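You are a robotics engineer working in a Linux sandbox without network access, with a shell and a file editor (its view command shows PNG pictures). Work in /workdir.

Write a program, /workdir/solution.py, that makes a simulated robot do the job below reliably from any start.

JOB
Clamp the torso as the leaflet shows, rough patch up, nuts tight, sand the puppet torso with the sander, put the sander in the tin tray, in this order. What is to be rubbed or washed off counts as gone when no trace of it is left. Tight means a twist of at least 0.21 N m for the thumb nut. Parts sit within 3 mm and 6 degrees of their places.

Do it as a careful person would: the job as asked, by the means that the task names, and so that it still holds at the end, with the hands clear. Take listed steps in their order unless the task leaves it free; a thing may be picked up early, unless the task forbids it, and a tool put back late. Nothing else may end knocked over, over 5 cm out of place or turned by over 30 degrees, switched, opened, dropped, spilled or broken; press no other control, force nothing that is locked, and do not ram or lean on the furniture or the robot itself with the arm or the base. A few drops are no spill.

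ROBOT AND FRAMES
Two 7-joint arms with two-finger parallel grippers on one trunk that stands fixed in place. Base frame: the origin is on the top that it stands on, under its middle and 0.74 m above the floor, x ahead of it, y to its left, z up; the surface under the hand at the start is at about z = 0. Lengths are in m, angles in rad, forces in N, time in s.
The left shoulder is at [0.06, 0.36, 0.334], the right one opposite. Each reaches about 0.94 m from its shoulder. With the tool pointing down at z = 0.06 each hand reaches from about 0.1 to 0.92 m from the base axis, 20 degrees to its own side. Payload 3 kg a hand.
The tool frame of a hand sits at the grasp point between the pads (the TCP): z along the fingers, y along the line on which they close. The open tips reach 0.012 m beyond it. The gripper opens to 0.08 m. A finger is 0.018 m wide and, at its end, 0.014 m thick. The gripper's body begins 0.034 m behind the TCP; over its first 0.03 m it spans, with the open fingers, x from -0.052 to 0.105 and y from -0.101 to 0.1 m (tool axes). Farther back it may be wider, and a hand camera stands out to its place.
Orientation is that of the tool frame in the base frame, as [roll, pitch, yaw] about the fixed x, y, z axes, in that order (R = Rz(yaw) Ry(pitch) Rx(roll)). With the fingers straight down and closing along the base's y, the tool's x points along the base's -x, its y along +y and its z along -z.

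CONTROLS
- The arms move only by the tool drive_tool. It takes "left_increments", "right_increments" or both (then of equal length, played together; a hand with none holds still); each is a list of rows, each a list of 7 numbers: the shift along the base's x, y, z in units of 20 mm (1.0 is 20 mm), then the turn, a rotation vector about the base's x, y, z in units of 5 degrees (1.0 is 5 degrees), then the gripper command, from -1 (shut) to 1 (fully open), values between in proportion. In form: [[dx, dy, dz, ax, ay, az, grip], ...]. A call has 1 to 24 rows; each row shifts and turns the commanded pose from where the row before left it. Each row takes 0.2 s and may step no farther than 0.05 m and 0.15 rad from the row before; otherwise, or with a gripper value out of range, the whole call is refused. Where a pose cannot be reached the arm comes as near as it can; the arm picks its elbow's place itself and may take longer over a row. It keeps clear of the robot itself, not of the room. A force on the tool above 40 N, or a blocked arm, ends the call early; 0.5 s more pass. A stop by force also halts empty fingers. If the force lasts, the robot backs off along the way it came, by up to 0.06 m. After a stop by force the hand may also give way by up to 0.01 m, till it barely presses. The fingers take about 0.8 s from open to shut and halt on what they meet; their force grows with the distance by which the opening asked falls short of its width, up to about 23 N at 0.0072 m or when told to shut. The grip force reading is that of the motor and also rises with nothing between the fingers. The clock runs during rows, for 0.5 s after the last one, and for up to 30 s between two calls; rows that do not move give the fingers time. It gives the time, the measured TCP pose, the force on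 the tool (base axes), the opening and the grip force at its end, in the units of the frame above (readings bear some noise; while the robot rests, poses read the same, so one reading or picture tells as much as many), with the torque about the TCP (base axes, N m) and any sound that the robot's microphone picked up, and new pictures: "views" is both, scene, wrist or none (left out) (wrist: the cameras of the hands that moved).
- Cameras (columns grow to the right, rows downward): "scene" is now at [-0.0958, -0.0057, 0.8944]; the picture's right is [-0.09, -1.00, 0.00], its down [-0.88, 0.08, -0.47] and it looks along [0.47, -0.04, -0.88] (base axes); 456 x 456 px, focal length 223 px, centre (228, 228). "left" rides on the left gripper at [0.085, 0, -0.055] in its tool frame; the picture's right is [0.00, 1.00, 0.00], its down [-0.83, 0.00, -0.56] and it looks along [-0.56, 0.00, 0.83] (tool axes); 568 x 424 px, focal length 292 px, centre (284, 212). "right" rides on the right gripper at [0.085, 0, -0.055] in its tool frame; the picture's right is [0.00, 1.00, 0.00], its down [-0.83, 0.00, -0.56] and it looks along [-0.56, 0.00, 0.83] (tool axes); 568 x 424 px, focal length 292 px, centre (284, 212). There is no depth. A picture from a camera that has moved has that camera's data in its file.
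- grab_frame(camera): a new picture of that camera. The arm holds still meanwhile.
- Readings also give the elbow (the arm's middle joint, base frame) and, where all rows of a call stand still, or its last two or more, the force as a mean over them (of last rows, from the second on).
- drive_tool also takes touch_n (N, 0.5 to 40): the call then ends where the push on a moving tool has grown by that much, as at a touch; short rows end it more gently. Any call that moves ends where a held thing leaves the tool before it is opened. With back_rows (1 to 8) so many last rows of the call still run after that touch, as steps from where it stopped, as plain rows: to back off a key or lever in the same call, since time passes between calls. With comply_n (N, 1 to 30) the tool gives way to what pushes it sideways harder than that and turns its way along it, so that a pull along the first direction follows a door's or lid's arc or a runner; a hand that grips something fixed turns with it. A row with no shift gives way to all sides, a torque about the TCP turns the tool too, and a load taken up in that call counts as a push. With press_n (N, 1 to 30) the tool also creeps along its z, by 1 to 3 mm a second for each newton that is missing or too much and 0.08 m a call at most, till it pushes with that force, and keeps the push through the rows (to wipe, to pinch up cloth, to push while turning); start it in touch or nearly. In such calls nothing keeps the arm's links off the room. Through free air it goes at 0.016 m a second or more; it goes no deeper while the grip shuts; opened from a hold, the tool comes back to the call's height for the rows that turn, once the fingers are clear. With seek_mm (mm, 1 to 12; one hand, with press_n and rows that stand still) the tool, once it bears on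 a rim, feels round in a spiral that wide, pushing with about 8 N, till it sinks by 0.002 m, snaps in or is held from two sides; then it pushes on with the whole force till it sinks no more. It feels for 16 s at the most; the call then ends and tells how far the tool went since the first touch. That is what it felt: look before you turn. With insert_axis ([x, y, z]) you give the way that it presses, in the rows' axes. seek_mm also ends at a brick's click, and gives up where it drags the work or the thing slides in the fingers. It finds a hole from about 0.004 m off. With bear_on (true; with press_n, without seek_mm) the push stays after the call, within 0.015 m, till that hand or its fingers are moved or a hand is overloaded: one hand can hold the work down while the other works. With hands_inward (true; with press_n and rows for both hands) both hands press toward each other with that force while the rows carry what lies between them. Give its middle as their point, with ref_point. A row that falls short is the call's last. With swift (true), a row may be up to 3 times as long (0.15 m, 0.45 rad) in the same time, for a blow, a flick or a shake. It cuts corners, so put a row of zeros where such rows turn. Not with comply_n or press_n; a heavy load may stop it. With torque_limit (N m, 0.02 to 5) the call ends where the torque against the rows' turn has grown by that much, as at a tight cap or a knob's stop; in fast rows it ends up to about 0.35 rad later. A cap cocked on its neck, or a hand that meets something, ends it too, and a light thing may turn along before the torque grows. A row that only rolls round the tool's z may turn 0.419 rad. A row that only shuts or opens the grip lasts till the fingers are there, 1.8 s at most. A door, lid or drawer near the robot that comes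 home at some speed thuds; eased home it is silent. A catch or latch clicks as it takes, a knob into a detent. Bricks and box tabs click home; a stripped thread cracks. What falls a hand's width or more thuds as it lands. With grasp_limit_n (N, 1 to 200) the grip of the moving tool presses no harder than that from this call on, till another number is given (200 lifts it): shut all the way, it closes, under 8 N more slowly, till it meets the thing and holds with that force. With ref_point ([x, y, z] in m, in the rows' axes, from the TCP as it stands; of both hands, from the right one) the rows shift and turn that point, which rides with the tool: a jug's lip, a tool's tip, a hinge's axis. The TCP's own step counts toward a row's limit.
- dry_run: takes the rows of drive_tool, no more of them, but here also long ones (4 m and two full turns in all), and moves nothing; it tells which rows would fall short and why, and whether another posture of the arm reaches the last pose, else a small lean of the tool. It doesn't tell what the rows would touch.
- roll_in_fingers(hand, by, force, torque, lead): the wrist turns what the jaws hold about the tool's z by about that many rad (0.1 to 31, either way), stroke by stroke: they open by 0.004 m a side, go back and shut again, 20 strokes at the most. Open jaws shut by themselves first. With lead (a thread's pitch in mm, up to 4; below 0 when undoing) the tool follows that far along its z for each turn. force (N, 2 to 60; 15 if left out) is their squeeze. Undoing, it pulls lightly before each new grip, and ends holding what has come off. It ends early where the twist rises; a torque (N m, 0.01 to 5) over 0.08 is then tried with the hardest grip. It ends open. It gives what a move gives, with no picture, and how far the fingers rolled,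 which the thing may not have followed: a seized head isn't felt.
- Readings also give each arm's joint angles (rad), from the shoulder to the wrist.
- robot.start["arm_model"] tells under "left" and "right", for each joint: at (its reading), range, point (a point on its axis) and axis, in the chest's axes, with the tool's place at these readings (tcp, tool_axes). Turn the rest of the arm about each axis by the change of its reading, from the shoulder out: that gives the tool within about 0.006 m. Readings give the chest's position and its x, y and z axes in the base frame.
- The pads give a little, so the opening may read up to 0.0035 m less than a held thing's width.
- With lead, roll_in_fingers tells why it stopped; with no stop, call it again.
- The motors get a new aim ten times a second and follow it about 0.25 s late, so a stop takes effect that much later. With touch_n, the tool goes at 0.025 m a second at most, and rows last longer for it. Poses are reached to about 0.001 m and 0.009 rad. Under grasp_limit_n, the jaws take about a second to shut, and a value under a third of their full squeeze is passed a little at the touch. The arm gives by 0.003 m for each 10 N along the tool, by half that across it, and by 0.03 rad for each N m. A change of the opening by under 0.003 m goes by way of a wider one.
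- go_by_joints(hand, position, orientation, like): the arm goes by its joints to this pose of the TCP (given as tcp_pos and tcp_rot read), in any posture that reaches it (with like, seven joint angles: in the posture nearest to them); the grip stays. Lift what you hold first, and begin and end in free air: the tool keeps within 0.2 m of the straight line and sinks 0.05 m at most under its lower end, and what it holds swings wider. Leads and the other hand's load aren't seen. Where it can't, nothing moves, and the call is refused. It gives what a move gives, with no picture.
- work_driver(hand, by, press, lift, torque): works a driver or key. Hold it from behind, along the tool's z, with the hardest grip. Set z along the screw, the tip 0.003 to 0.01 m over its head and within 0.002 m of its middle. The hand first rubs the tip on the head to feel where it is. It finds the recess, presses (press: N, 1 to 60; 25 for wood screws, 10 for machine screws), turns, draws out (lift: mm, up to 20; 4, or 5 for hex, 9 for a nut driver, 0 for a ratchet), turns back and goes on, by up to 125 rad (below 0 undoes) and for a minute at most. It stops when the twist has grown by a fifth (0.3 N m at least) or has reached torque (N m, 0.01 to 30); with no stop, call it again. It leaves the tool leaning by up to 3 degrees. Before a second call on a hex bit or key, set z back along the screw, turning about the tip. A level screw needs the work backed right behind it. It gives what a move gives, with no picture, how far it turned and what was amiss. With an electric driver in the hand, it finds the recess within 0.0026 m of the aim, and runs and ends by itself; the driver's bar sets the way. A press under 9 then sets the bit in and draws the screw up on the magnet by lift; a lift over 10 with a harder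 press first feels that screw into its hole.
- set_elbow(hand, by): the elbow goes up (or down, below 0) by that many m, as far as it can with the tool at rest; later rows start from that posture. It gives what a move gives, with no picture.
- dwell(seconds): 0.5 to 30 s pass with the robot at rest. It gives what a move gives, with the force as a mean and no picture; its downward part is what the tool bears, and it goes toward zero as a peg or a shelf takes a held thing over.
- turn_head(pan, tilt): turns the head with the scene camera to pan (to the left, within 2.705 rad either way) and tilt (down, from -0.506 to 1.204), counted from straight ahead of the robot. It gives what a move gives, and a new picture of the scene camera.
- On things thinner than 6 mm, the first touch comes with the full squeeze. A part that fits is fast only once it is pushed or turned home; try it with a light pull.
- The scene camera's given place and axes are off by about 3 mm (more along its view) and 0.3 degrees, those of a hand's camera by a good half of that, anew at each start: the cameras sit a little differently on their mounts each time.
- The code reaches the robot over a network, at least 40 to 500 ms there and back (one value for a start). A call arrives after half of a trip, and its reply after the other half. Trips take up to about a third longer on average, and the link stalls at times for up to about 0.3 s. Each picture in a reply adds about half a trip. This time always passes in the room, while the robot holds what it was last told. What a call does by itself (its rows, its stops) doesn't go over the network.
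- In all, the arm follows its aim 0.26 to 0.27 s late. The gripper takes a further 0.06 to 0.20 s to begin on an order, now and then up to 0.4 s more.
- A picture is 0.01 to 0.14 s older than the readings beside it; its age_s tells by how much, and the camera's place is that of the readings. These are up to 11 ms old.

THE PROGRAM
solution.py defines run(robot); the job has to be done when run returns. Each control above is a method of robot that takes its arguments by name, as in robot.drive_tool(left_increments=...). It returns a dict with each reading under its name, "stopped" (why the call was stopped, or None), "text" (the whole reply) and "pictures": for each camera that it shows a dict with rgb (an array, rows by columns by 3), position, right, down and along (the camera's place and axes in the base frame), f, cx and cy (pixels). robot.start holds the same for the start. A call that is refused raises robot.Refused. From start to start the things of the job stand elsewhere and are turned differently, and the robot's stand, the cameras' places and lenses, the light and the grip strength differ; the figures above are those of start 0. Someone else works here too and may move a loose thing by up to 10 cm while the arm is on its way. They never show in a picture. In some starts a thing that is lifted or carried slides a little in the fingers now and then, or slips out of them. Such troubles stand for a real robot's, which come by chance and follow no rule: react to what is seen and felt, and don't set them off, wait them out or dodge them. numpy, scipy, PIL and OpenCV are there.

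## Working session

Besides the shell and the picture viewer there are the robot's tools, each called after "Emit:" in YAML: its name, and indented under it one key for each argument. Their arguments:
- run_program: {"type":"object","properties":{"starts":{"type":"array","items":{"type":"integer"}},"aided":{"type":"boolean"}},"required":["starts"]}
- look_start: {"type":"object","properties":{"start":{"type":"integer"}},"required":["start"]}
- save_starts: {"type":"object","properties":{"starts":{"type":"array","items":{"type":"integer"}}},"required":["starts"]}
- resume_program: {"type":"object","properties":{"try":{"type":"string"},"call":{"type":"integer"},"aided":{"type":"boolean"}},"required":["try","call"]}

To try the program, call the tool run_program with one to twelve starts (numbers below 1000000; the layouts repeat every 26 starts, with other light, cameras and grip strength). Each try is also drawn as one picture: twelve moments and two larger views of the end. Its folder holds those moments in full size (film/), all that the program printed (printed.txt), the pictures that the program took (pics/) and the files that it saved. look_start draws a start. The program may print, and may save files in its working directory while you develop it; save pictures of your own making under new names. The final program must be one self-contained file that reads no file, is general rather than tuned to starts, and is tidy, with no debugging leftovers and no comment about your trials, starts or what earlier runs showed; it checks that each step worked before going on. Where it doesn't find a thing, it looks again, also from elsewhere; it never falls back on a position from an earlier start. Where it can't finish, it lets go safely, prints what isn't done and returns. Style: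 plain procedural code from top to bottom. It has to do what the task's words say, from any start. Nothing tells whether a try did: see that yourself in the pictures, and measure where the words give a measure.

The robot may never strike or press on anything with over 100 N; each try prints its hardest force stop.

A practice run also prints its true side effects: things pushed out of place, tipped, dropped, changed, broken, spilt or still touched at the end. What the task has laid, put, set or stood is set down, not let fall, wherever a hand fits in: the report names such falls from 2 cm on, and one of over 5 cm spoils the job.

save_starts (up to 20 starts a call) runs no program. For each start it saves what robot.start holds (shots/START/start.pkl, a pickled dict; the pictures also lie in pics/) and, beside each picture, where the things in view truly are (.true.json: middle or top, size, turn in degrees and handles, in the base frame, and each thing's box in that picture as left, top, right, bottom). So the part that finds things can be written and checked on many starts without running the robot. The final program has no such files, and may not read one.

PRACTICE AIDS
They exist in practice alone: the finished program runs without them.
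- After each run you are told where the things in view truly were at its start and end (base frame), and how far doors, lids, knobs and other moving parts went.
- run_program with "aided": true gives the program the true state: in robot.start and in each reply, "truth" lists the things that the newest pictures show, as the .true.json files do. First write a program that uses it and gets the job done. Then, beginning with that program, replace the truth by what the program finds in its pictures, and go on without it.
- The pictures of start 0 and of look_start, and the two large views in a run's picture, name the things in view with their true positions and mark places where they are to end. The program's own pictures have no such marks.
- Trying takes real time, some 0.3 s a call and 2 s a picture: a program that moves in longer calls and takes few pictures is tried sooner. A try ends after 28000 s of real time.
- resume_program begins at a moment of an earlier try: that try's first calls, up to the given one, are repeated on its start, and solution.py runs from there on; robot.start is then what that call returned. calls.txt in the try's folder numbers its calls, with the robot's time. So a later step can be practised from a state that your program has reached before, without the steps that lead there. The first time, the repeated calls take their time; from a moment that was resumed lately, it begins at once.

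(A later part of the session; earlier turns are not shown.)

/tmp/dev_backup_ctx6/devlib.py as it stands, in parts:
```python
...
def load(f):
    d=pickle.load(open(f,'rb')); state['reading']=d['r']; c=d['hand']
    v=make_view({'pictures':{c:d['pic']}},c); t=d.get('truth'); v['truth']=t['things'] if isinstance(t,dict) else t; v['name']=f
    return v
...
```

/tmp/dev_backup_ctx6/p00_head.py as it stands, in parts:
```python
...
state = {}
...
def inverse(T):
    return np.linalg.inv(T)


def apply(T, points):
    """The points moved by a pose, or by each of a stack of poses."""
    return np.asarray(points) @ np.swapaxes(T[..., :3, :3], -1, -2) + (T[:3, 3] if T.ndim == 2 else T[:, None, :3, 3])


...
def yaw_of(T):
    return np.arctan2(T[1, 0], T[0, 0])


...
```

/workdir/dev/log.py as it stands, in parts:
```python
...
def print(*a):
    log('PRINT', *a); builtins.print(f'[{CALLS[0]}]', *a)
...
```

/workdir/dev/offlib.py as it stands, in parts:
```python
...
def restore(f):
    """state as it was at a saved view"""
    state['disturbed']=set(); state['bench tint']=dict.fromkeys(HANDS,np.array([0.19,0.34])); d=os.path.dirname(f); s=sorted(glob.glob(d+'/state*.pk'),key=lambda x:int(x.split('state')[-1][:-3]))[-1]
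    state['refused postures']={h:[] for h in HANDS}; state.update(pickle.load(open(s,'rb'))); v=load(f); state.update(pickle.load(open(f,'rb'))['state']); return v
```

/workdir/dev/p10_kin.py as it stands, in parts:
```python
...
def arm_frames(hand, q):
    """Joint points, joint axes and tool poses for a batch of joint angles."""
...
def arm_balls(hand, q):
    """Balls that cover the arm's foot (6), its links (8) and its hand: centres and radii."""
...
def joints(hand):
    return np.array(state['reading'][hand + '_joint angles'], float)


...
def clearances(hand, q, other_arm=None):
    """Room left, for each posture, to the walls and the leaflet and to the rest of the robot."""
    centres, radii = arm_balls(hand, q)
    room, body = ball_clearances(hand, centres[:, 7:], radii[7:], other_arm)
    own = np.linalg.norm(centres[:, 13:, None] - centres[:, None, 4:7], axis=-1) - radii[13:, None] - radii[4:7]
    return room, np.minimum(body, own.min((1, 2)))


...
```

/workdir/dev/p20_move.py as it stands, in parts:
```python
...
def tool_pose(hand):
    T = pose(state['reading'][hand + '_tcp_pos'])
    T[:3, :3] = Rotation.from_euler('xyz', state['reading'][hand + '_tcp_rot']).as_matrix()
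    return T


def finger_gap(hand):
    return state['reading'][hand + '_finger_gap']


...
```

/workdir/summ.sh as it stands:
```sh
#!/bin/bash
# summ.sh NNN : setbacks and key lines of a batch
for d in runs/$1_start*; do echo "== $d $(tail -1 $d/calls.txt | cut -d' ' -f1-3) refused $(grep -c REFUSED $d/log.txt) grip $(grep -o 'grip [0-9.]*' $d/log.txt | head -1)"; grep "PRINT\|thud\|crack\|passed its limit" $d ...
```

Emit:
run_program:
  starts: [37,38,28,34,111,108,45,46,47,48,49,50]
  aided: true

```text
start 37: the program ran to its end; ended at 893 s after 512 calls; force stops 0; side effects: none; picture: runs/059_start37/film.png
truly, at the start (base frame, m): waist cradle middle [0.199, 0.041, 0.017], turned -6.0 degrees; puppet torso middle [0.477, 0.324, 0.024], turned 132.0 degrees; clamp bar middle [0.319, -0.18, 0.013], turned 120.0 degrees; thumb nut middle [0.104, -0.143, 0.009], turned 83.0 degrees; sander middle [0.444, -0.182, 0.016], turned 2.0 degrees; jig tray top [0.423, -0.372, 0.004], turned -85.0 degrees; leaflet middle [0.625, -0.06, 0.133], turned -99.0 degrees; torso rest middle [0.534, 0.28, 0.014], turned -115.0 degrees
truly, at the end (base frame, m): waist cradle middle [0.357, 0.061, 0.035], turned -99.0 degrees; puppet torso middle [0.349, 0.012, 0.052], turned -99.0 degrees; clamp bar middle [0.357, 0.06, 0.065], turned 81.0 degrees; thumb nut middle [0.315, 0.067, 0.086], turned 161.0 degrees; thumb nut middle [0.398, 0.054, 0.086], turned -152.0 degrees; sander middle [0.423, -0.371, 0.02], turned 4.0 degrees; jig tray top [0.423, -0.372, 0.004], turned -85.0 degrees
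[512] The torso is clamped and sanded, and the sander is in the tray.

start 38: the program ran to its end; ended at 1131 s after 593 calls; force stops 0; side effects: pressed on wall south with the arm or base; picture: runs/059_start38/film.png
truly, at the start (base frame, m): waist cradle middle [0.193, 0.025, 0.017], turned -51.0 degrees; puppet torso middle [0.202, 0.238, 0.032], turned 5.0 degrees; clamp bar middle [0.383, -0.278, 0.013], turned -2.0 degrees; thumb nut middle [0.324, -0.461, 0.009], turned -18.0 degrees; thumb nut middle [0.213, -0.281, 0.009], turned 176.0 degrees; sander middle [0.472, -0.15, 0.016], turned 36.0 degrees; jig tray top [0.582, -0.295, 0.004], turned -80.0 degrees; leaflet middle [0.534, 0.05, 0.133], turned -54.0 degrees; tin tray middle [0.582, -0.295, 0.009], turned -80.0 degrees; torso rest middle [0.212, 0.22, 0.014], turned -28.0 degrees
truly, at the end (base frame, m): waist cradle middle [0.26, -0.055, 0.035], turned 126.0 degrees; puppet torso middle [0.289, -0.096, 0.052], turned -54.0 degrees; clamp bar middle [0.26, -0.055, 0.065], turned -54.0 degrees; thumb nut middle [0.225, -0.079, 0.086], turned -26.0 degrees; thumb nut middle [0.294, -0.03, 0.086], turned 65.0 degrees; sander middle [0.582, -0.293, 0.02], turned -170.0 degrees; jig tray top [0.582, -0.295, 0.004], turned -80.0 degrees
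[248] Setback in "screw the first nut on": the left hand was stopped on its way up
[250] Setback in "screw the first nut on": the left hand was stopped on its way up
[252] Setback in "screw the first nut on": the left hand was stopped on its way up
[593] The torso is clamped and sanded, and the sander is in the tray.

start 28: the program ran to its end; ended at 917 s after 525 calls; force stops 0; side effects: none; picture: runs/059_start28/film.png
truly, at the start (base frame, m): waist cradle middle [0.129, -0.072, 0.017], turned 161.0 degrees; puppet torso middle [0.239, 0.307, 0.025], turned 125.0 degrees; clamp bar middle [0.296, -0.303, 0.013], turned -118.0 degrees; sander middle [0.484, -0.16, 0.016], turned 51.0 degrees; jig tray top [0.465, -0.307, 0.004], turned -87.0 degrees; leaflet middle [0.534, 0.05, 0.133], turned -54.0 degrees; torso rest middle [0.211, 0.214, 0.014], turned -71.0 degrees; tin tray middle [0.465, -0.307, 0.009], turned -87.0 degrees
truly, at the end (base frame, m): waist cradle middle [0.26, -0.055, 0.035], turned 126.0 degrees; puppet torso middle [0.288, -0.095, 0.052], turned -54.0 degrees; clamp bar middle [0.259, -0.055, 0.065], turned -54.0 degrees; thumb nut middle [0.225, -0.079, 0.086], turned -53.0 degrees; thumb nut middle [0.294, -0.03, 0.086], turned 94.0 degrees; sander middle [0.467, -0.307, 0.02], turned 3.0 degrees; jig tray top [0.465, -0.307, 0.004], turned -87.0 degrees
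[525] The torso is clamped and sanded, and the sander is in the tray.

start 34: the program ran to its end; ended at 1258 s after 556 calls; force stops 0; side effects: none; picture: runs/059_start34/film.png
truly, at the start (base frame, m): waist cradle middle [0.268, 0.01, 0.017], turned 152.0 degrees; puppet torso middle [0.574, 0.123, 0.024], turned 112.0 degrees; clamp bar middle [0.245, -0.368, 0.013], turned -40.0 degrees; thumb nut middle [0.277, -0.091, 0.009], turned 108.0 degrees; sander middle [0.34, -0.429, 0.016], turned -20.0 degrees; jig tray top [0.41, -0.57, 0.004], turned -86.0 degrees; leaflet middle [0.625, -0.272, 0.133], turned -99.0 degrees; torso rest middle [0.519, 0.047, 0.014], turned -84.0 degrees; tin tray middle [0.41, -0.57, 0.009], turned -86.0 degrees
truly, at the end (base frame, m): waist cradle middle [0.357, -0.152, 0.035], turned -99.0 degrees; puppet torso middle [0.349, -0.201, 0.052], turned -99.0 degrees; clamp bar middle [0.356, -0.151, 0.065], turned 81.0 degrees; thumb nut middle [0.315, -0.145, 0.086], turned -48.0 degrees; thumb nut middle [0.398, -0.159, 0.086], turned -165.0 degrees; sander middle [0.413, -0.572, 0.02], turned 93.0 degrees; jig tray top [0.41, -0.57, 0.004], turned -86.0 degrees
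[556] The torso is clamped and sanded, and the sander is in the tray.

start 111: the program ran to its end; ended at 1111 s after 567 calls; force stops 0; side effects: none; picture: runs/059_start111/film.png
truly, at the start (base frame, m): waist cradle middle [0.142, -0.086, 0.017], turned 8.0 degrees; puppet torso middle [0.114, 0.169, 0.031], turned -90.0 degrees; clamp bar middle [0.259, -0.434, 0.013], turned 16.0 degrees; thumb nut middle [0.242, -0.278, 0.009], turned -27.0 degrees; sander middle [0.411, -0.255, 0.016], turned -67.0 degrees; jig tray top [0.486, -0.397, 0.004], turned -23.0 degrees; leaflet middle [0.539, 0.044, 0.133], turned -53.0 degrees; tin tray middle [0.486, -0.397, 0.009], turned -23.0 degrees
truly, at the end (base frame, m): waist cradle middle [0.26, -0.055, 0.035], turned -54.0 degrees; puppet torso middle [0.289, -0.095, 0.052], turned -54.0 degrees; clamp bar middle [0.259, -0.055, 0.065], turned 126.0 degrees; thumb nut middle [0.294, -0.03, 0.086], turned 67.0 degrees; thumb nut middle [0.225, -0.079, 0.086], turned -111.0 degrees; sander middle [0.487, -0.395, 0.02], turned 158.0 degrees; jig tray top [0.486, -0.397, 0.004], turned -23.0 degrees
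[567] The torso is clamped and sanded, and the sander is in the tray.

start 108: the program ran to its end; ended at 1083 s after 599 calls; force stops 0; side effects: none; picture: runs/059_start108/film.png
truly, at the start (base frame, m): waist cradle middle [0.137, -0.094, 0.017], turned -141.0 degrees; puppet torso middle [0.216, 0.236, 0.031], turned -71.0 degrees; clamp bar middle [0.211, -0.272, 0.013], turned -120.0 degrees; sander middle [0.511, -0.198, 0.016], turned 59.0 degrees; jig tray top [0.505, -0.414, 0.004], turned -130.0 degrees; leaflet middle [0.534, 0.05, 0.133], turned -54.0 degrees; tin tray middle [0.505, -0.414, 0.009], turned -130.0 degrees
truly, at the end (base frame, m): waist cradle middle [0.26, -0.055, 0.035], turned -54.0 degrees; puppet torso middle [0.289, -0.095, 0.052], turned -54.0 degrees; clamp bar middle [0.259, -0.055, 0.065], turned -54.0 degrees; thumb nut middle [0.294, -0.03, 0.086], turned 148.0 degrees; thumb nut middle [0.225, -0.079, 0.086], turned -94.0 degrees; sander middle [0.507, -0.414, 0.02], turned 169.0 degrees; jig tray top [0.505, -0.414, 0.004], turned -130.0 degrees
[440] Setback in "screw the second nut on": the second nut is not seen at its place
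[599] The torso is clamped and sanded, and the sander is in the tray.

start 45: the program ran to its end; ended at 990 s after 522 calls; force stops 1, the hardest at 41 N; side effects: none; picture: runs/059_start45/film.png
truly, at the start (base frame, m): waist cradle middle [0.174, 0.051, 0.017], turned 98.0 degrees; puppet torso middle [0.336, 0.295, 0.023], turned -139.0 degrees; clamp bar middle [0.195, -0.287, 0.013], turned -160.0 degrees; thumb nut middle [0.113, -0.109, 0.009], turned 119.0 degrees; thumb nut middle [0.315, -0.311, 0.009], turned -72.0 degrees; sander middle [0.277, -0.163, 0.016], turned -118.0 degrees; jig tray top [0.436, -0.357, 0.004], turned -121.0 degrees; leaflet middle [0.625, -0.06, 0.133], turned -99.0 degrees; tin tray middle [0.436, -0.357, 0.009], turned -121.0 degrees; torso rest middle [0.506, 0.257, 0.014], turned -99.0 degrees
truly, at the end (base frame, m): waist cradle middle [0.357, 0.06, 0.035], turned 81.0 degrees; puppet torso middle [0.349, 0.011, 0.052], turned -99.0 degrees; clamp bar middle [0.357, 0.061, 0.065], turned 81.0 degrees; thumb nut middle [0.315, 0.067, 0.086], turned 144.0 degrees; thumb nut middle [0.398, 0.054, 0.086], turned -66.0 degrees; sander middle [0.436, -0.359, 0.02], turned -151.0 degrees; jig tray top [0.436, -0.357, 0.004], turned -121.0 degrees
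[478] Setback in "put the sander in the tray": the sander slipped out of the fingers
[522] The torso is clamped and sanded, and the sander is in the tray.

start 46: the program ran to its end; ended at 1134 s after 627 calls; force stops 0; side effects: none; picture: runs/059_start46/film.png
truly, at the start (base frame, m): waist cradle middle [0.142, 0.007, 0.017], turned -48.0 degrees; puppet torso middle [0.233, 0.226, 0.031], turned -83.0 degrees; clamp bar middle [0.397, -0.282, 0.013], turned -177.0 degrees; sander middle [0.153, -0.144, 0.016], turned 5.0 degrees; jig tray top [0.571, -0.305, 0.004], turned -75.0 degrees; leaflet middle [0.534, 0.05, 0.133], turned -54.0 degrees; tin tray middle [0.571, -0.305, 0.009], turned -75.0 degrees; torso rest middle [0.233, 0.226, 0.014], turned -83.0 degrees
truly, at the end (base frame, m): puppet torso middle [0.289, -0.095, 0.052], turned -54.0 degrees; clamp bar middle [0.259, -0.056, 0.065], turned 126.0 degrees; thumb nut middle [0.225, -0.079, 0.086], turned -28.0 degrees; sander middle [0.57, -0.304, 0.02], turned -13.0 degrees; jig tray top [0.571, -0.305, 0.004], turned -75.0 degrees
[497] Setback in "sand the rough patch": the sander slipped out of the fingers
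[626] The torso is clamped and sanded, and the sander is in the tray.

start 47: the program ran to its end; ended at 909 s after 504 calls; force stops 0; side effects: none; picture: runs/059_start47/film.png
truly, at the start (base frame, m): waist cradle middle [0.204, 0.076, 0.017], turned -29.0 degrees; puppet torso middle [0.385, 0.282, 0.023], turned -138.0 degrees; clamp bar middle [0.203, -0.284, 0.013], turned 20.0 degrees; thumb nut middle [0.379, -0.253, 0.009], turned 122.0 degrees; thumb nut middle [0.236, -0.191, 0.009], turned 75.0 degrees; sander middle [0.142, -0.126, 0.016], turned 42.0 degrees; jig tray top [0.48, -0.429, 0.004], turned -79.0 degrees; leaflet middle [0.623, -0.119, 0.133], turned -97.0 degrees; torso rest middle [0.506, 0.186, 0.014], turned -99.0 degrees
truly, at the end (base frame, m): puppet torso middle [0.349, -0.059, 0.052], turned -100.0 degrees; clamp bar middle [0.357, -0.01, 0.065], turned -99.0 degrees; thumb nut middle [0.398, -0.017, 0.086], turned 108.0 degrees; thumb nut middle [0.315, -0.004, 0.086], turned 47.0 degrees; sander middle [0.479, -0.424, 0.02], turned 11.0 degrees; jig tray top [0.48, -0.429, 0.004], turned -79.0 degrees
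[504] The torso is clamped and sanded, and the sander is in the tray.

start 48: the program ran to its end; ended at 890 s after 473 calls; force stops 0; side effects: none; picture: runs/059_start48/film.png
truly, at the start (base frame, m): waist cradle middle [0.168, 0.057, 0.017], turned 157.0 degrees; puppet torso middle [0.418, 0.409, 0.028], turned 90.0 degrees; clamp bar middle [0.341, -0.187, 0.013], turned -103.0 degrees; thumb nut middle [0.129, -0.155, 0.009], turned -23.0 degrees; sander middle [0.193, -0.059, 0.016], turned 95.0 degrees; jig tray top [0.412, -0.377, 0.004], turned -71.0 degrees; leaflet middle [0.62, -0.066, 0.133], turned -97.0 degrees; torso rest middle [0.467, 0.325, 0.014], turned -78.0 degrees
truly, at the end (base frame, m): waist cradle middle [0.357, 0.061, 0.035], turned 81.0 degrees; puppet torso middle [0.349, 0.011, 0.052], turned -99.0 degrees; clamp bar middle [0.357, 0.06, 0.065], turned -99.0 degrees; thumb nut middle [0.398, 0.054, 0.086], turned -14.0 degrees; sander middle [0.412, -0.379, 0.02], turned -101.0 degrees; jig tray top [0.412, -0.377, 0.004], turned -71.0 degrees
[473] The torso is clamped and sanded, and the sander is in the tray.

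start 49: the program ran to its end; ended at 1155 s after 669 calls; force stops 0; side effects: none; picture: runs/059_start49/film.png
truly, at the start (base frame, m): waist cradle middle [0.155, 0.06, 0.017], turned 126.0 degrees; puppet torso middle [0.158, 0.177, 0.028], turned 16.0 degrees; clamp bar middle [0.285, -0.311, 0.013], turned -42.0 degrees; sander middle [0.158, -0.175, 0.016], turned -80.0 degrees; jig tray top [0.598, -0.297, 0.004], turned -31.0 degrees; leaflet middle [0.551, 0.029, 0.133], turned -55.0 degrees; tin tray middle [0.598, -0.297, 0.009], turned -31.0 degrees
truly, at the end (base frame, m): waist cradle middle [0.259, -0.055, 0.035], turned 126.0 degrees; puppet torso middle [0.288, -0.095, 0.052], turned -54.0 degrees; clamp bar middle [0.26, -0.055, 0.065], turned -54.0 degrees; thumb nut middle [0.225, -0.079, 0.086], turned -25.0 degrees; sander middle [0.599, -0.298, 0.02], turned 29.0 degrees; jig tray top [0.598, -0.297, 0.004], turned -31.0 degrees
[108] Setback in "lay the torso in the cradle": the torso slipped out of the fingers
[261] Setback in "put the bar over the torso": the bar does not go down to its place
[669] The torso is clamped and sanded, and the sander is in the tray.

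start 50: the program ran to its end; ended at 920 s after 500 calls; force stops 0; side effects: none; picture: runs/059_start50/film.png
truly, at the start (base frame, m): waist cradle middle [0.145, -0.117, 0.017], turned 16.0 degrees; puppet torso middle [0.06, 0.172, 0.023], turned -177.0 degrees; clamp bar middle [0.434, -0.332, 0.013], turned 123.0 degrees; thumb nut middle [0.319, -0.267, 0.009], turned -37.0 degrees; thumb nut middle [0.426, -0.247, 0.009], turned -79.0 degrees; sander middle [0.223, -0.284, 0.016], turned 28.0 degrees; jig tray top [0.598, -0.333, 0.004], turned -34.0 degrees; leaflet middle [0.534, 0.05, 0.133], turned -54.0 degrees; tin tray middle [0.598, -0.333, 0.009], turned -34.0 degrees; torso rest middle [0.226, 0.189, 0.014], turned -54.0 degrees
truly, at the end (base frame, m): waist cradle middle [0.259, -0.054, 0.035], turned 126.0 degrees; puppet torso middle [0.289, -0.095, 0.052], turned -54.0 degrees; clamp bar middle [0.259, -0.055, 0.065], turned 126.0 degrees; thumb nut middle [0.294, -0.03, 0.086], turned -49.0 degrees; thumb nut middle [0.225, -0.079, 0.086], turned -124.0 degrees; sander middle [0.599, -0.332, 0.02], turned 176.0 degrees; jig tray top [0.598, -0.333, 0.004], turned -34.0 degrees
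[499] The torso is clamped and sanded, and the sander is in the tray.
```

```bash
cd /workdir; ./summ.sh 059; cd runs/059_start38; awk -F'[][]' '$2>=232 && $2<=262' log.txt | cut -c1-330
```

```text
== runs/059_start108 599 1083.0 s refused 0 grip grip 41.7
[440] PRINT Setback in "screw the second nut on": the second nut is not seen at its place
== runs/059_start111 567 1111.1 s refused 0 grip grip 25.0
== runs/059_start28 525 916.8 s refused 0 grip grip 33.3
== runs/059_start34 556 1258.3 s refused 0 grip grip 37.4
== runs/059_start37 512 892.8 s refused 0 grip grip 45.3
== runs/059_start38 593 1131.3 s refused 0 grip grip 28.0
[248] PRINT Setback in "screw the first nut on": the left hand was stopped on its way up
[250] PRINT Setback in "screw the first nut on": the left hand was stopped on its way up
[252] PRINT Setback in "screw the first nut on": the left hand was stopped on its way up
== runs/059_start45 522 990.0 s refused 0 grip grip 28.0
[183]   drive l {'press_n': 3, 'torque_limit': 0.15} [315.4  65.7  99.1] F [ 0.8 -1.6 -0.8] gap 30.7 tq -0.02 grip 28.0 [121.0] stopped in row 8 (left hand): the force on
[478] PRINT Setback in "put the sander in the tray": the sander slipped out of the fingers
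== runs/059_start46 626 1133.9 s refused 1 grip grip 33.0
[497] PRINT Setback in "sand the rough patch": the sander slipped out of the fingers
== runs/059_start47 504 908.9 s refused 0 grip grip 40.3
== runs/059_start48 473 890.3 s refused 0 grip grip 36.9
== runs/059_start49 669 1155.3 s refused 0 grip grip 27.8
[108] PRINT Setback in "lay the torso in the cradle": the torso slipped out of the fingers
[261] PRINT Setback in "put the bar over the torso": the bar does not go down to its place
== runs/059_start50 499 920.2 s refused 1 grip grip 42.0
[232]   go_by l  [ 437.8 -239.8   13.7] F [ 0.9 -1.4  0.2] gap 48.3  
[233]   drive l  [ 437.7 -239.8   13.6] F [0.4 0.6 0.2] gap 30.7  
[234]   drive l  [ 437.  -240.8  132.4] F [-0.4  0.  -0.4] gap 30.7  
[236] v047 left
[236] load first nut True 15 0.85 moved [-0.  0.  0.] r[-0.  0. -0.] err [ 0.3 -0.  -0.3] yaw -132/18.0 tilt 0/0
[240] v048 left
[240] load first nut True 15 0.93 moved [-0.  0.  0.] r[-0.  0. -0.] err [-0.2 -0.9 -0.6] yaw -144/6.0 tilt 0/0
[240] refit_jig 0.95 [286.6 -92.    0. ] r[  0.    0.  -54.1]
[241]   go_by l  [225.9 -80.  108.3] F [-0.3 -0.1 -0.1] gap 30.7  
[243] v049 left
[243] load first nut True 15 0.98 moved [-0.  0.  0.] r[-0.  0. -0.] err [ 0.1 -1.  -0.4] yaw -144/6.0 tilt 0/0
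[243] refit_jig 0.91 [286.9 -91.9   0. ] r[  0.    0.  -54.2]
[244]   drive l {'press_n': 5, 'seek_mm': 3} [225.4 -79.7  99.2] F [-0.8 -0.3  0.7] gap 30.7 stopped in row 4 (left hand): it sank and bears again, or is held from two sides 
[245]   drive l {'press_n': 3, 'torque_limit': 0.15} [226.9 -78.5 100.9] F [-0.4  0.4  0. ] gap 30.7 tq 0.01 grip 28.0 [-56.0] hardest press of base, trunk or arm so far: 160 N / stopped in row 8 (left hand): the arm was blocked (forearm on something outside) 
[246]   drive l  [226.8 -78.5 100.9] F [ 0.3 -0.5 -0.1] gap 43.4 hardest press of base, trunk or arm so far: 160 N / stopped in row 1 (left hand): the arm was blocked (forearm on something outside) 
[247]   drive l  [225.9 -79.8 104. ] F [ 0.1 -0.2  0. ] gap 44.9 hardest press of base, trunk or arm so far: 160 N / stopped in row 1 (left hand): the arm was blocked 
[248]   dwell hardest press of base, trunk or arm so far: 160 N
[248] PRINT Setback in "screw the first nut on": the left hand was stopped on its way up
[249]   drive l  [215.  -87.4 105.1] F [0.  0.2 0.2] gap 44.9 hardest press of base, trunk or arm so far: 160 N / stopped in row 2 (left hand): the arm was blocked 
[250]   dwell hardest press of base, trunk or arm so far: 160 N
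[250] PRINT Setback in "screw the first nut on": the left hand was stopped on its way up
[251]   drive l  [201.5 -96.1 136.9] F [0.7 0.1 0.3] gap 44.9 hardest press of base, trunk or arm so far: 160 N / stopped in row 2 (left hand): the arm was blocked 
[252]   dwell hardest press of base, trunk or arm so far: 160 N
[252] PRINT Setback in "screw the first nut on": the left hand was stopped on its way up
[253]   drive l  [201.6 -95.9 144.7] F [0.7 0.3 0.3] gap 44.9 hardest press of base, trunk or arm so far: 160 N 
[254]   go_by l  [ 319.  -143.6  177.5] F [-0.4 -0.3  0. ] gap 44.9 hardest press of base, trunk or arm so far: 160 N 
[255]   go_by l  [ 442.2 -180.6  280.3] F [-0.9 -0.2 -0.4] gap 44.9 hardest press of base, trunk or arm so far: 160 N 
[256]   go_by l  [ 526.7 -196.8  465.8] F [-0.2 -0.7 -0.8] gap 44.9 hardest press of base, trunk or arm so far: 160 N 
[257]   go_by l  [ 404.  -208.3  311.9] F [-0.2  1.   0. ] gap 44.9 hardest press of base, trunk or arm so far: 160 N 
[258]   go_by l  [ 304.  -157.8  209.1] F [ 1.1  0.2 -0.1] gap 44.9 hardest press of base, trunk or arm so far: 160 N 
[259]   go_by l  [226.2 -80.2 145.1] F [ 0.5 -0.4 -0.3] gap 44.9 hardest press of base, trunk or arm so far: 160 N 
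[260]   drive l  [226.3 -79.9 144.6] F [ 0.5 -0.1  0.2] gap 47.9 hardest press of base, trunk or arm so far: 160 N 
[261]   dwell hardest press of base, trunk or arm so far: 160 N
[262] v050 left
[262] refit_jig 0.88 [287.2 -91.1   0. ] r[  0.    0.  -54.3]
```

```bash
cd /workdir; cat dev/log.py; cat mk.sh; cat dev/devlib.py; ls runs/059_start38 | head -80
```

```text
# ---- development logging
import pickle, time, traceback, builtins
np.set_printoptions(precision=1, suppress=True, linewidth=200)
LOG = open('log.txt', 'w'); CALLS = [0]; NV = [0]; SETBACKS = []
def log(*a):
    builtins.print(f'[{CALLS[0]}]', *a, file=LOG, flush=True)
def print(*a):
    log('PRINT', *a); builtins.print(f'[{CALLS[0]}]', *a)
def show(T): return f'{T[:3,3]*1000} r{np.degrees(turn_of(T))}'
def truth_of(r):
    t = r.get('truth') or []
    return t['things'] if isinstance(t, dict) else t
class Spy:
    def __init__(self, robot): self.robot = robot; self.start = robot.start; self.Refused = robot.Refused
    def __getattr__(self, name):
        def call(**kw):
            try: r = getattr(self.robot, name)(**kw); CALLS[0] += 1
            except self.Refused as e:
                log('REFUSED', name, e); raise
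            if name == 'grab_frame':
                NV[0] += 1; c = kw['camera']
                pickle.dump({'pic': r['pictures'][c], 'truth': r.get('truth'), 'r': {k: v for k, v in state['reading'].items() if k not in ('pictures', 'text', 'truth')},
                             'hand': c, 'state': {k: state[k] for k in ('things', 'held', 'camera_error', 'edges', 'leaflet', 'disturbed', 'bench tint')}}, open(f'v{NV[0]:03d}.pkl', 'wb'))
                state['truth'] = truth_of(r); log(f'v{NV[0]:03d}', c)
            else:
                h = kw.get('hand') or ('left' if 'left_increments' in kw else 'right' if 'right_increments' in kw else None)
                t = r['text'].split('\n'); i = [k for k, l in enumerate(t) if l.startswith('head pan')]
                extra = ' / '.join(l for l in t[i[0] + 1:] if 'mean force' not in l and 'stops so far' not in l)[:260].replace('the force on the tool changed by as much as was asked', 'TOUCH').split('; the commanded pose')[0] if i else ''
                opts = {k: v for k, v in kw.items() if k in ('touch_n', 'press_n', 'seek_mm', 'by', 'torque', 'torque_limit', 'comply_n')}
                if h and (name != 'go_by_joints' or extra.strip() or np.abs(np.array(r[h + '_joint angles']) - kw['like']).max() > 0.35 or r[h + '_tcp_pos'][2] < 0.125): log(' ', name[:5], h[0], opts or '', np.array(r[h + '_tcp_pos']) * 1000, 'F', np.array(r[h + '_force']), 'gap', round(r[h + '_finger_gap'] * 1000, 1), *(['tq', r[h + '_ft_torque'][2], 'grip', r[h + '_gripper_force'], [t['yaw'] for t in truth_of(r) if t['name'] == 'thumb nut' and t['centre'][2] > 0.05]] if 'torque_limit' in kw else []), extra, f"UNLIKE {np.array(r[h + '_joint angles'])} {np.array(kw['like'])}" if 'like' in kw and np.abs(np.array(r[h + '_joint angles']) - kw['like']).max() >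 0.35 else '')
                elif extra.strip(): log(' ', name, extra)
            return r
        return call
def wrap(name, describe):
    f = globals()[name]
    def g(*a, **k):
        r = f(*a, **k); log(name, describe(r, *a, **k)); return r
    globals()[name] = g
TRUE = {'cradle': 'waist cradle', 'bar': 'clamp bar', 'torso': 'puppet torso', 'nut': 'thumb nut', 'sander': 'sander', 'tray': 'tin tray', 'rest': 'torso rest'}
def versus(name, T):
    L = [t for t in state.get('truth') or [] if t['name'] == TRUE.get(kind_of(name))]
    if T is None or not L: return ''
    c = apply(T, (shape_of(name)['vertices'].min(0) + shape_of(name)['vertices'].max(0)) / 2)
    t = min(L, key=lambda t: np.linalg.norm(t['centre'] - c))
    return f"err {(c - t['centre']) * 1000} yaw {np.degrees(yaw_of(T)):.0f}/{t['yaw']} tilt {np.degrees(np.arccos(np.clip(T[2, 2], -1, 1))):.0f}/{t['tilt']}"
_sl = search_lie
def search_lie(name, view, like, lie, freedom, hints):
    r = _sl(name, view, like, lie, freedom, hints)
    if name in state['disturbed'] and r[0] > 0.4: log('   lie', lie[2, :3], round(float(r[0]), 2), 'T' * (freedom == TILTED))
    return r
_search = search
def search(name, view, expected=None):
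    r = _search(name, view, expected)
    if r[0] > 0.4 or expected is not None: log('search', name, round(float(r[0]), 2), '' if r[1] is None else show(r[1]), versus(name, r[1]) if expected is not None else '')
    return r
_fit = fit; SH = [0]
def fit(*a, **k):
    r = _fit(*a, **k); SH[0] = round(float(r[1]), 2); SH.append(SH[0]); return r
_ml = measure_load
def measure_load(hand, view):
    name, H = state['held'][hand]; del SH[1:]; ok = _ml(hand, view); H2 = state['held'][hand][1]
    log('load', name, ok, len(SH) - 1, max(SH[1:], default=0), 'moved', show(H2 @ inverse(H)), versus(name, load_pose(hand))); return ok
wrap('best_grasp', lambda r, name, g, *a: f'{name} n={len(g[0])} cost {r[0]:.1f} {r[1]}')
wrap('calibrate', lambda r, robot, hand: f"{hand} {SH[0]} jig {show(state['things']['jig'])} cam {show(state['camera_error'][hand])}")
_ps = rough_area
def rough_area(v, T):
    r = _ps(v, T)
    if T[2, 3] > 0.045: log('rough_area', r, [(t['centre'], t['yaw']) for t in state.get('truth') or [] if t['name'] == 'puppet torso'])
    return r
wrap('refit_jig', lambda r, v: f"{SH[0]} {show(state['things']['jig'])}")
_cp = is_in_place
def is_in_place(name, view):
    del SH[1:]; r = _cp(name, view)
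    if name in state['things']: log('check', name, r, SH[1], max(SH[2:]), show(inverse(state['things']['jig']) @ state['things'][name]), versus(name, state['things'][name]))
    return r
_ct = centre_torso
def centre_torso(robot):
    _ct(robot); log('centred', SH[0], show(inverse(state['things']['jig']) @ state['things']['torso']), versus('torso', state['things']['torso']))
_co = carry_out
def carry_out(robot, title, step, *a, **k):
    log('=====', title, 't', state['reading']['time_s'], 'cpu', round(time.process_time()))
    pickle.dump({k: v for k, v in state.items() if k != 'reading'}, open(f'state{CALLS[0]}.pk', 'wb'))
    return _co(robot, title, step, *a, **k)
_run = run
def run(robot):
    try: _run(Spy(robot))
    except Exception: print(traceback.format_exc())
def restore(robot, f):
    state['disturbed'] = set(); state['bumps'] = 0; state['bench tint'] = dict.fromkeys(HANDS, np.array([0.19, 0.34])); state['refused postures'] = {h: [] for h in HANDS}; state.update(pickle.load(open(f, 'rb'))); state['reading'] = robot.start; state['aim'] = {h: tool_pose(h) for h in HANDS}

STEPS = [(t, globals()[f.__name__], *a) for t, f, *a in STEPS]
#!/bin/bash
# mk.sh test.py : parts + devlib + test, run offline
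cd /workdir; cat dev/p[0-8]*.py dev/devlib.py dev/offlib.py "$1" > /tmp/t_$$.py; shift; python3 /tmp/t_$$.py "$@"; rm /tmp/t_$$.py
import pickle, glob, time, json, os
from PIL import Image
np.set_printoptions(precision=4,suppress=True,linewidth=170)
state['camera_error']={c:np.eye(4) for c in ('left','right','scene')}
def load(f):
    d=pickle.load(open(f,'rb')); state['reading']=d['r']; c=d['hand']
    v=make_view({'pictures':{c:d['pic']}},c); t=d.get('truth'); v['truth']=t['things'] if isinstance(t,dict) else t; v['name']=f
    return v
def true_pose(v,name,near=None,z=0):
    L=[t for t in v['truth'] if t['name']==name]
    if near is not None: L.sort(key=lambda t:np.linalg.norm(np.array(t['centre'][:2])-near[:2]))
    t=L[0]; return flat_pose(t['centre'][0],t['centre'][1],z,np.radians(t['yaw']))
def overlay(v,items,size=300,zoom=None,others=()):
    pts=[]
    for shape,T in items:
        e,a=outline(shape,T,v,others,spacing=2.5); pts.append(project(v,apply(T,edge_points(shape,e,a))))
    P=np.vstack(pts)
    if len(P)==0: return np.zeros((size,size,3),'u1')
    c=(P.min(0)+P.max(0))/2; z=zoom or size/(np.ptp(P,axis=0).max()+24)
    M=np.array([[-z,0,size/2+z*c[0]],[0,-z,size/2+z*c[1]]])
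    im=cv2.warpAffine(v['rgb'],M,(size,size),flags=cv2.INTER_CUBIC)
    for p in P@M[:,:2].T+M[:,2]: cv2.circle(im,tuple(int(round(x*8)) for x in p),6,(0,255,255),-1,cv2.LINE_AA,3)
    return im
def sheet(ims,cols,out='v/a.png'):
    ims=list(ims)
    while len(ims)%cols: ims.append(0*ims[0])
    Image.fromarray(np.vstack([np.hstack(ims[i:i+cols]) for i in range(0,len(ims),cols)])).save(out)
def measure(build,dims,T,views,free=(1,1,0,0,0,1),cam=False,reaches=(6,4,3,2,1.5,1.5,1.2),fixed=()):
    keys=[k for k in dims if k not in fixed]; dims=dict(dims); c=views[0]['camera']
    for reach in reaches:
        shape=build(**dims); M=[]
        for v in views:
            e,a=outline(shape,T,v,spacing=2.5)
            if len(e): M.append((v,e,a,*match_edges(shape,T,v,e,a,reach)))
        def res(x):
            s=build(**{**dims,**{k:dims[k]+d for k,d in zip(keys,x[12:])}}) if np.any(x[12:]) else shape
            P=T@pose(x[:3]/1000*free[:3],x[3:6]/100*free[3:]); E=pose(x[6:9]/1000*cam,x[9:12]/300*cam)
            return np.concatenate([((project(v,apply(P,edge_points(s,e,a)),camera_pose(v)@E)-px)*n).sum(1) for v,e,a,px,n,_ in M])
        n=12+len(keys); r=res(np.zeros(n)); J=np.stack([(res(1e-3*s)-r)/1e-3 for s in np.eye(n)],1); cl=np.concatenate([m[5] for m in M]); x=np.zeros(n)
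        for _ in range(6):
            w=cl/(1+((r+J@x)/(0.35*reach))**2)**2; x=np.linalg.solve(J.T@(J*w[:,None])+0.3*np.eye(n),-J.T@(w*r))
        T=T@pose(x[:3]/1000*free[:3],x[3:6]/100*free[3:]); state['camera_error'][c]=state['camera_error'][c]@pose(x[6:9]/1000*cam,x[9:12]/300*cam)
        for k,d in zip(keys,x[12:]): dims[k]+=d
    r=r+J@x
    print({k:round(float(v),2) for k,v in dims.items()},'pose',T[:3,3],np.degrees(turn_of(T)),'med',np.median(np.abs(r)).round(2),'share',np.mean(np.abs(r)<1).round(2))
    return dims,T
calls.txt
film
film.png
log.txt
pics
printed.txt
solution.py
state0.pk
state102.pk
state159.pk
state18.pk
state193.pk
state335.pk
state468.pk
state492.pk
state497.pk
state575.pk
state585.pk
state589.pk
v001.pkl
v002.pkl
v003.pkl
v004.pkl
v005.pkl
v006.pkl
v007.pkl
v008.pkl
v009.pkl
v010.pkl
v011.pkl
v012.pkl
v013.pkl
v014.pkl
v015.pkl
v016.pkl
v017.pkl
v018.pkl
v019.pkl
v020.pkl
v021.pkl
v022.pkl
v023.pkl
v024.pkl
v025.pkl
v026.pkl
v027.pkl
v028.pkl
v029.pkl
v030.pkl
v031.pkl
v032.pkl
v033.pkl
v034.pkl
v035.pkl
v036.pkl
v037.pkl
v038.pkl
v039.pkl
v040.pkl
v041.pkl
v042.pkl
v043.pkl
v044.pkl
v045.pkl
v046.pkl
v047.pkl
v048.pkl
v049.pkl
v050.pkl
v051.pkl
v052.pkl
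v053.pkl
v054.pkl
v055.pkl
v056.pkl
v057.pkl
v058.pkl
v059.pkl
v060.pkl
v061.pkl
```

```bash
cd /workdir; cat dev/offlib.py; cat > dev/t60.py <<'EOF'
for n in (47,48,49,50):
    v=restore(f'runs/059_start38/v{n:03d}.pkl')
    q=joints('left'); print(n,q,'tool',tool_pose('left')[:3,3],np.degrees(yaw_of(tool_pose('left'))),'clear',clearances('left',q),'elbow',state['reading']['left_elbow'])
    c,r=arm_balls('left',q)
    for k,(p,nrm) in enumerate(state['edges'][:2]): print(' wall',k,((c[0]-p)@nrm-r)[6:14])
print(state['arm_model']['left']['range']); print(state['edges']); print(state['leaflet'])
EOF
./mk.sh dev/t60.py; sed -n 243,256p runs/059_start38/calls.txt | cut -c1-250
```

```text
TT=pickle.load(open('dev/TT.pk','rb'))
TRUE={'cradle':'waist cradle','bar':'clamp bar','torso':'puppet torso','nut':'thumb nut','sander':'sander','tray':'tin tray'}
def true_poses(truth,name):
    out=[]
    for t in truth:
        if t['name']==TRUE[name.split()[-1]]:
            z=t['centre'][2] if name=='torso' else t['foot_top_z'][0]
            out.append(flat_pose(t['centre'][0],t['centre'][1],z,np.radians(t['yaw']+(30 if 'nut' in name else 0))))
    return out
def show(T): return f'{T[:3,3]*1000} rot {np.degrees(turn_of(T))}'
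def layout(s):
    st=pickle.load(open(f'shots/{s}/start.pkl','rb'))
    state.update(arm_model=st['arm_model'],reading=st,opening={h:0.08 for h in HANDS},held={},things={},disturbed=set(),**{'failed grasps':[],'refused postures':{h:[] for h in HANDS}},working='left',random=np.random.default_rng(0),resting={h:FOLDED for h in HANDS})
    L=[t for t in TT[s] if t['name']=='leaflet'][0]
    F=flat_pose(L['centre'][0],L['centre'][1],0,np.radians(L['yaw']))@pose((0,-0.0965,0))
    state['leaflet']=F
    state['edges']=[(apply(F,(0,0.195,0)),-F[:3,1]),(apply(F,(0.54,0,0)),-F[:3,0])]
    choose_resting_postures()
    return st
def restore(f):
    """state as it was at a saved view"""
    state['disturbed']=set(); state['bench tint']=dict.fromkeys(HANDS,np.array([0.19,0.34])); d=os.path.dirname(f); s=sorted(glob.glob(d+'/state*.pk'),key=lambda x:int(x.split('state')[-1][:-3]))[-1]
    state['refused postures']={h:[] for h in HANDS}; state.update(pickle.load(open(s,'rb'))); v=load(f); state.update(pickle.load(open(f,'rb'))['state']); return v
47 [ 0.864  0.733  0.18   1.524 -0.148  0.899 -3.316] tool [ 0.4373 -0.2409  0.1328] -72.47916108404912 clear (array([0.1351]), array([0.1328])) elbow [0.2264, 0.1447, 0.5161]
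 wall 0 [0.2199 0.2188 0.2126 0.1971 0.2216 0.2411 0.2556 0.25  ]
 wall 1 [0.9333 0.8681 0.7979 0.7116 0.6392 0.5618 0.4795 0.3771]
48 [ 0.813  0.14   0.384  2.508 -0.11   0.503 -3.321] tool [ 0.2248 -0.0788  0.1335] -84.28209166374408 clear (array([0.2098]), array([0.1088])) elbow [0.1192, 0.2506, 0.6355]
 wall 0 [0.2239 0.2269 0.2249 0.2201 0.2544 0.2836 0.3079 0.3122]
 wall 1 [0.989  0.9794 0.9649 0.8606 0.8141 0.7625 0.7059 0.6293]
49 [ 0.824  0.213  0.361  2.499 -0.176  0.443 -3.276] tool [ 0.2261 -0.0799  0.1087] -84.28209166374408 clear (array([0.1982]), array([0.1001])) elbow [0.1379, 0.2366, 0.6279]
 wall 0 [0.2232 0.2253 0.2225 0.2169 0.251  0.2801 0.3043 0.3084]
 wall 1 [0.9815 0.9644 0.9423 0.8388 0.7969 0.7499 0.698  0.626 ]
50 [ 1.011  0.106  0.194  2.501 -0.038  0.536 -0.857] tool [ 0.2263 -0.0799  0.1446] 60.103272709223354 clear (array([0.2127]), array([0.1075])) elbow [0.1054, 0.2582, 0.6411]
 wall 0 [0.2266 0.2323 0.233  0.2287 0.2619 0.29   0.3132 0.3164]
 wall 1 [0.9924 0.9863 0.9752 0.8708 0.8215 0.7672 0.7079 0.6286]
[[-2.86234, 2.86234], [-1.72788, 1.72788], [-2.86234, 2.86234], [0.10472, 3.03687], [-2.86234, 2.86234], [-0.57596, 3.12414], [-3.64774, 2.07694]]
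[(array([0.4589, 0.3276, 0.    ]), array([-0.8139, -0.581 , -0.    ])), (array([ 0.4796, -0.6718,  0.    ]), array([-0.581 ,  0.8139, -0.    ])), (array([-0.2112, -0.1508,  0.    ]), array([ 0.8139,  0.581 , -0.    ])), (array([-0.2153,  0.3016,  0.    ]), array([ 0.581 , -0.8139, -0.    ]))]
[[ 0.5816  0.8135  0.      0.4541]
 [-0.8135  0.5816  0.      0.0009]
 [ 0.      0.      1.      0.    ]
 [ 0.      0.      0.      1.    ]]
243 426.5 s grab_frame
244 434.1 s drive_tool
245 441.4 s drive_tool
246 442.3 s drive_tool
247 443.6 s drive_tool
248 445.2 s dwell
249 447.3 s drive_tool
250 449.0 s dwell
251 451.3 s drive_tool
252 453.0 s dwell
253 453.9 s drive_tool
254 457.3 s go_by_joints
255 459.2 s go_by_joints
256 461.1 s go_by_joints
```

View /workdir/runs/059_start38/film.png

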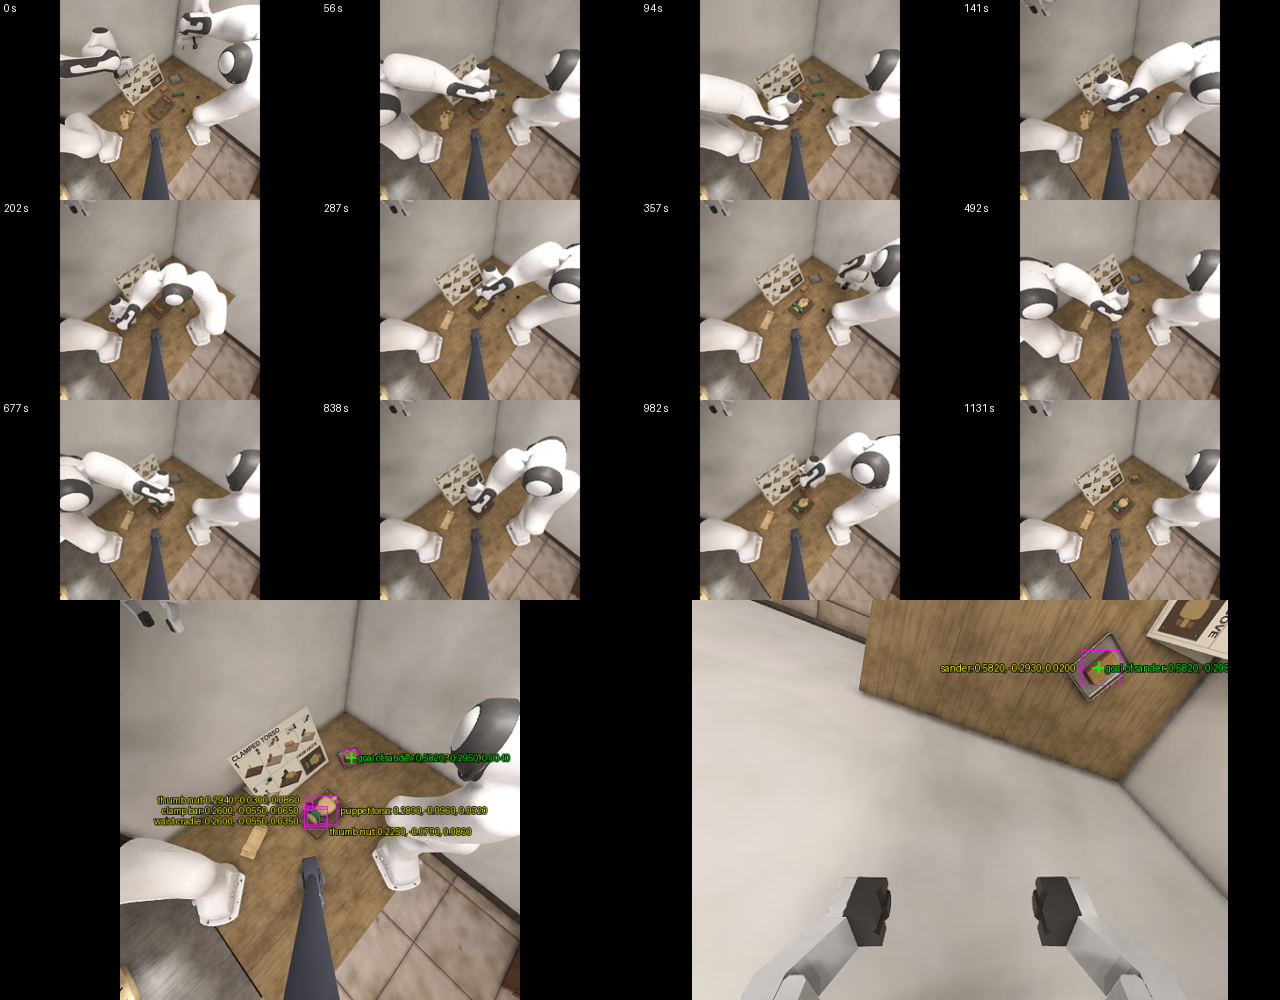

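```bash
cd /workdir; cat > dev/t61.py <<'EOF'
import sys
for d in sorted(sum((glob.glob(f'runs/{b}_start*') for b in sys.argv[1:]),[])):
    state.update(pickle.load(open(d+'/state0.pk','rb'))); out=[]
    for f in sorted(glob.glob(d+'/v*.pkl')):
        D=pickle.load(open(f,'rb')); h=D['hand']; state['reading']=D['r']
        if h=='scene': continue
        T=tool_pose(h); q=joints(h); held=D['state']['held']
        if T[2,2]>-0.995 or 'jig' not in D['state']['things']: continue
        loc=apply(inverse(D['state']['things']['jig']),T[:3,3])
        if abs(loc[0]+0.045)>0.004 or abs(abs(loc[1])-0.042)>0.004: continue
        lo,hi=state['arm_model'][h]['range'][6]; s=np.sign(arm_frames(h,q)[1][0,6,2])
        room=q[6]-lo if s>0 else hi-q[6]
        if h in held and 'nut' in held[h][0] and T[2,3]<0.112: out.append(f'{h[0]}{s:+.0f} start {room-1.2:.2f}')
        elif h not in held and abs(finger_gap(h)-0.048)<0.001 and abs(T[2,3]-0.145)<0.002: out.append(f'{h[0]} stroke {room-2.7:.2f}')
    print(d,'|'.join(dict.fromkeys(out)))
EOF
./mk.sh dev/t61.py 055 056 059
```

```text
runs/055_start1 l+1 start 3.76|l stroke 1.12|r-1 start 1.09|r stroke 0.49|l stroke 1.13
runs/055_start14 l+1 start 0.60|l stroke 0.25|l+1 start 4.23|l+1 start 4.22|l stroke 1.24|l stroke 1.26
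runs/055_start16 l+1 start 1.79|l stroke 0.43|l+1 start 1.20|l stroke 0.24
runs/055_start18 l+1 start 1.85|l stroke 0.42|l+1 start 3.23|l stroke 0.72|l stroke 0.44
runs/055_start25 l+1 start 3.78|l stroke 1.13|l+1 start -0.04|l stroke 0.43|l stroke 0.09
runs/055_start3 l+1 start 3.38|l stroke 0.46|r-1 start 3.49|r stroke 0.56|r stroke 0.36
runs/055_start4 r-1 start -0.05|l stroke 1.13|l+1 start -0.59|l stroke 0.42|l stroke 0.09
runs/055_start5 r-1 start 0.59|r stroke 0.59|r stroke 0.68|r-1 start 3.70|r-1 start 3.71|r stroke 1.13|r stroke 0.58
runs/056_start26 r-1 start 3.46|r stroke 0.53|r-1 start 3.56|r stroke 0.68
runs/056_start28 l+1 start 1.72|l stroke 0.10|r-1 start 2.60|r stroke 0.53|l stroke 1.12
runs/056_start32 l+1 start 4.18|l stroke 1.31|l+1 start 3.95|l stroke 1.15|l stroke 0.17
runs/056_start33 l+1 start 3.76|l stroke 1.12|r-1 start -0.48|r stroke -0.07
runs/056_start34 l+1 start 3.89|l+1 start 3.90|l stroke 1.44|r-1 start 3.83|r stroke 0.96|l stroke 0.99
runs/056_start35 l+1 start -0.34|l stroke 0.35|r-1 start 2.50|r-1 start 2.48|r stroke 0.15|r stroke 0.51
runs/056_start36 l+1 start 0.00|l stroke 0.22|r-1 start 2.97|r stroke 0.56|r stroke 0.42
runs/056_start37 
runs/056_start38 
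runs/056_start39 l+1 start 0.75|l stroke 0.42|l stroke 0.73|l stroke 0.43
runs/056_start41 l+1 start 0.52|l stroke 0.20|l+1 start 0.43|l stroke 0.14|l stroke 0.17
runs/056_start43 l+1 start 2.83|l stroke 0.10|r-1 start 2.60|r stroke 0.54|l stroke 1.12
runs/059_start108 r-1 start 0.48|l stroke 1.13|r-1 start 3.66|r stroke 1.06|r stroke 0.53|l stroke 1.12
runs/059_start111 r-1 start 1.00|l stroke 1.12|r-1 start 2.12|r-1 start 2.11|r stroke 0.50
runs/059_start28 l+1 start 3.78|l stroke 1.12|r-1 start 2.60|r stroke 0.53|l stroke 1.11
runs/059_start34 l+1 start 2.88|l stroke 0.40|r-1 start 3.83|r stroke 0.95|l stroke 1.00
runs/059_start37 l+1 start 1.06|l stroke 0.14|l+1 start 3.55|l stroke 0.66|l stroke 0.69
runs/059_start38 l+1 start -0.83|l stroke 0.09|r-1 start 0.04|r stroke 0.49|l stroke 1.12
runs/059_start45 l+1 start -0.50|l stroke 0.17|l+1 start 3.03|l stroke 0.14|l stroke 0.19
runs/059_start46 l+1 start 1.19|l+1 start 1.20|l stroke 0.10|r-1 start 2.07|r stroke 0.54|l stroke 1.12
runs/059_start47 l+1 start 3.22|l stroke 0.34|r-1 start 1.98|r stroke 0.16|r stroke 0.52
runs/059_start48 l+1 start 3.14|l stroke 0.20|l+1 start 0.95|l stroke 0.14|l stroke 0.17
runs/059_start49 l+1 start 2.22|l stroke 0.09|l stroke 0.44
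runs/059_start50 l+1 start 2.75|l stroke 0.09|l+1 start 1.49|l stroke 0.43|l stroke 0.08
```

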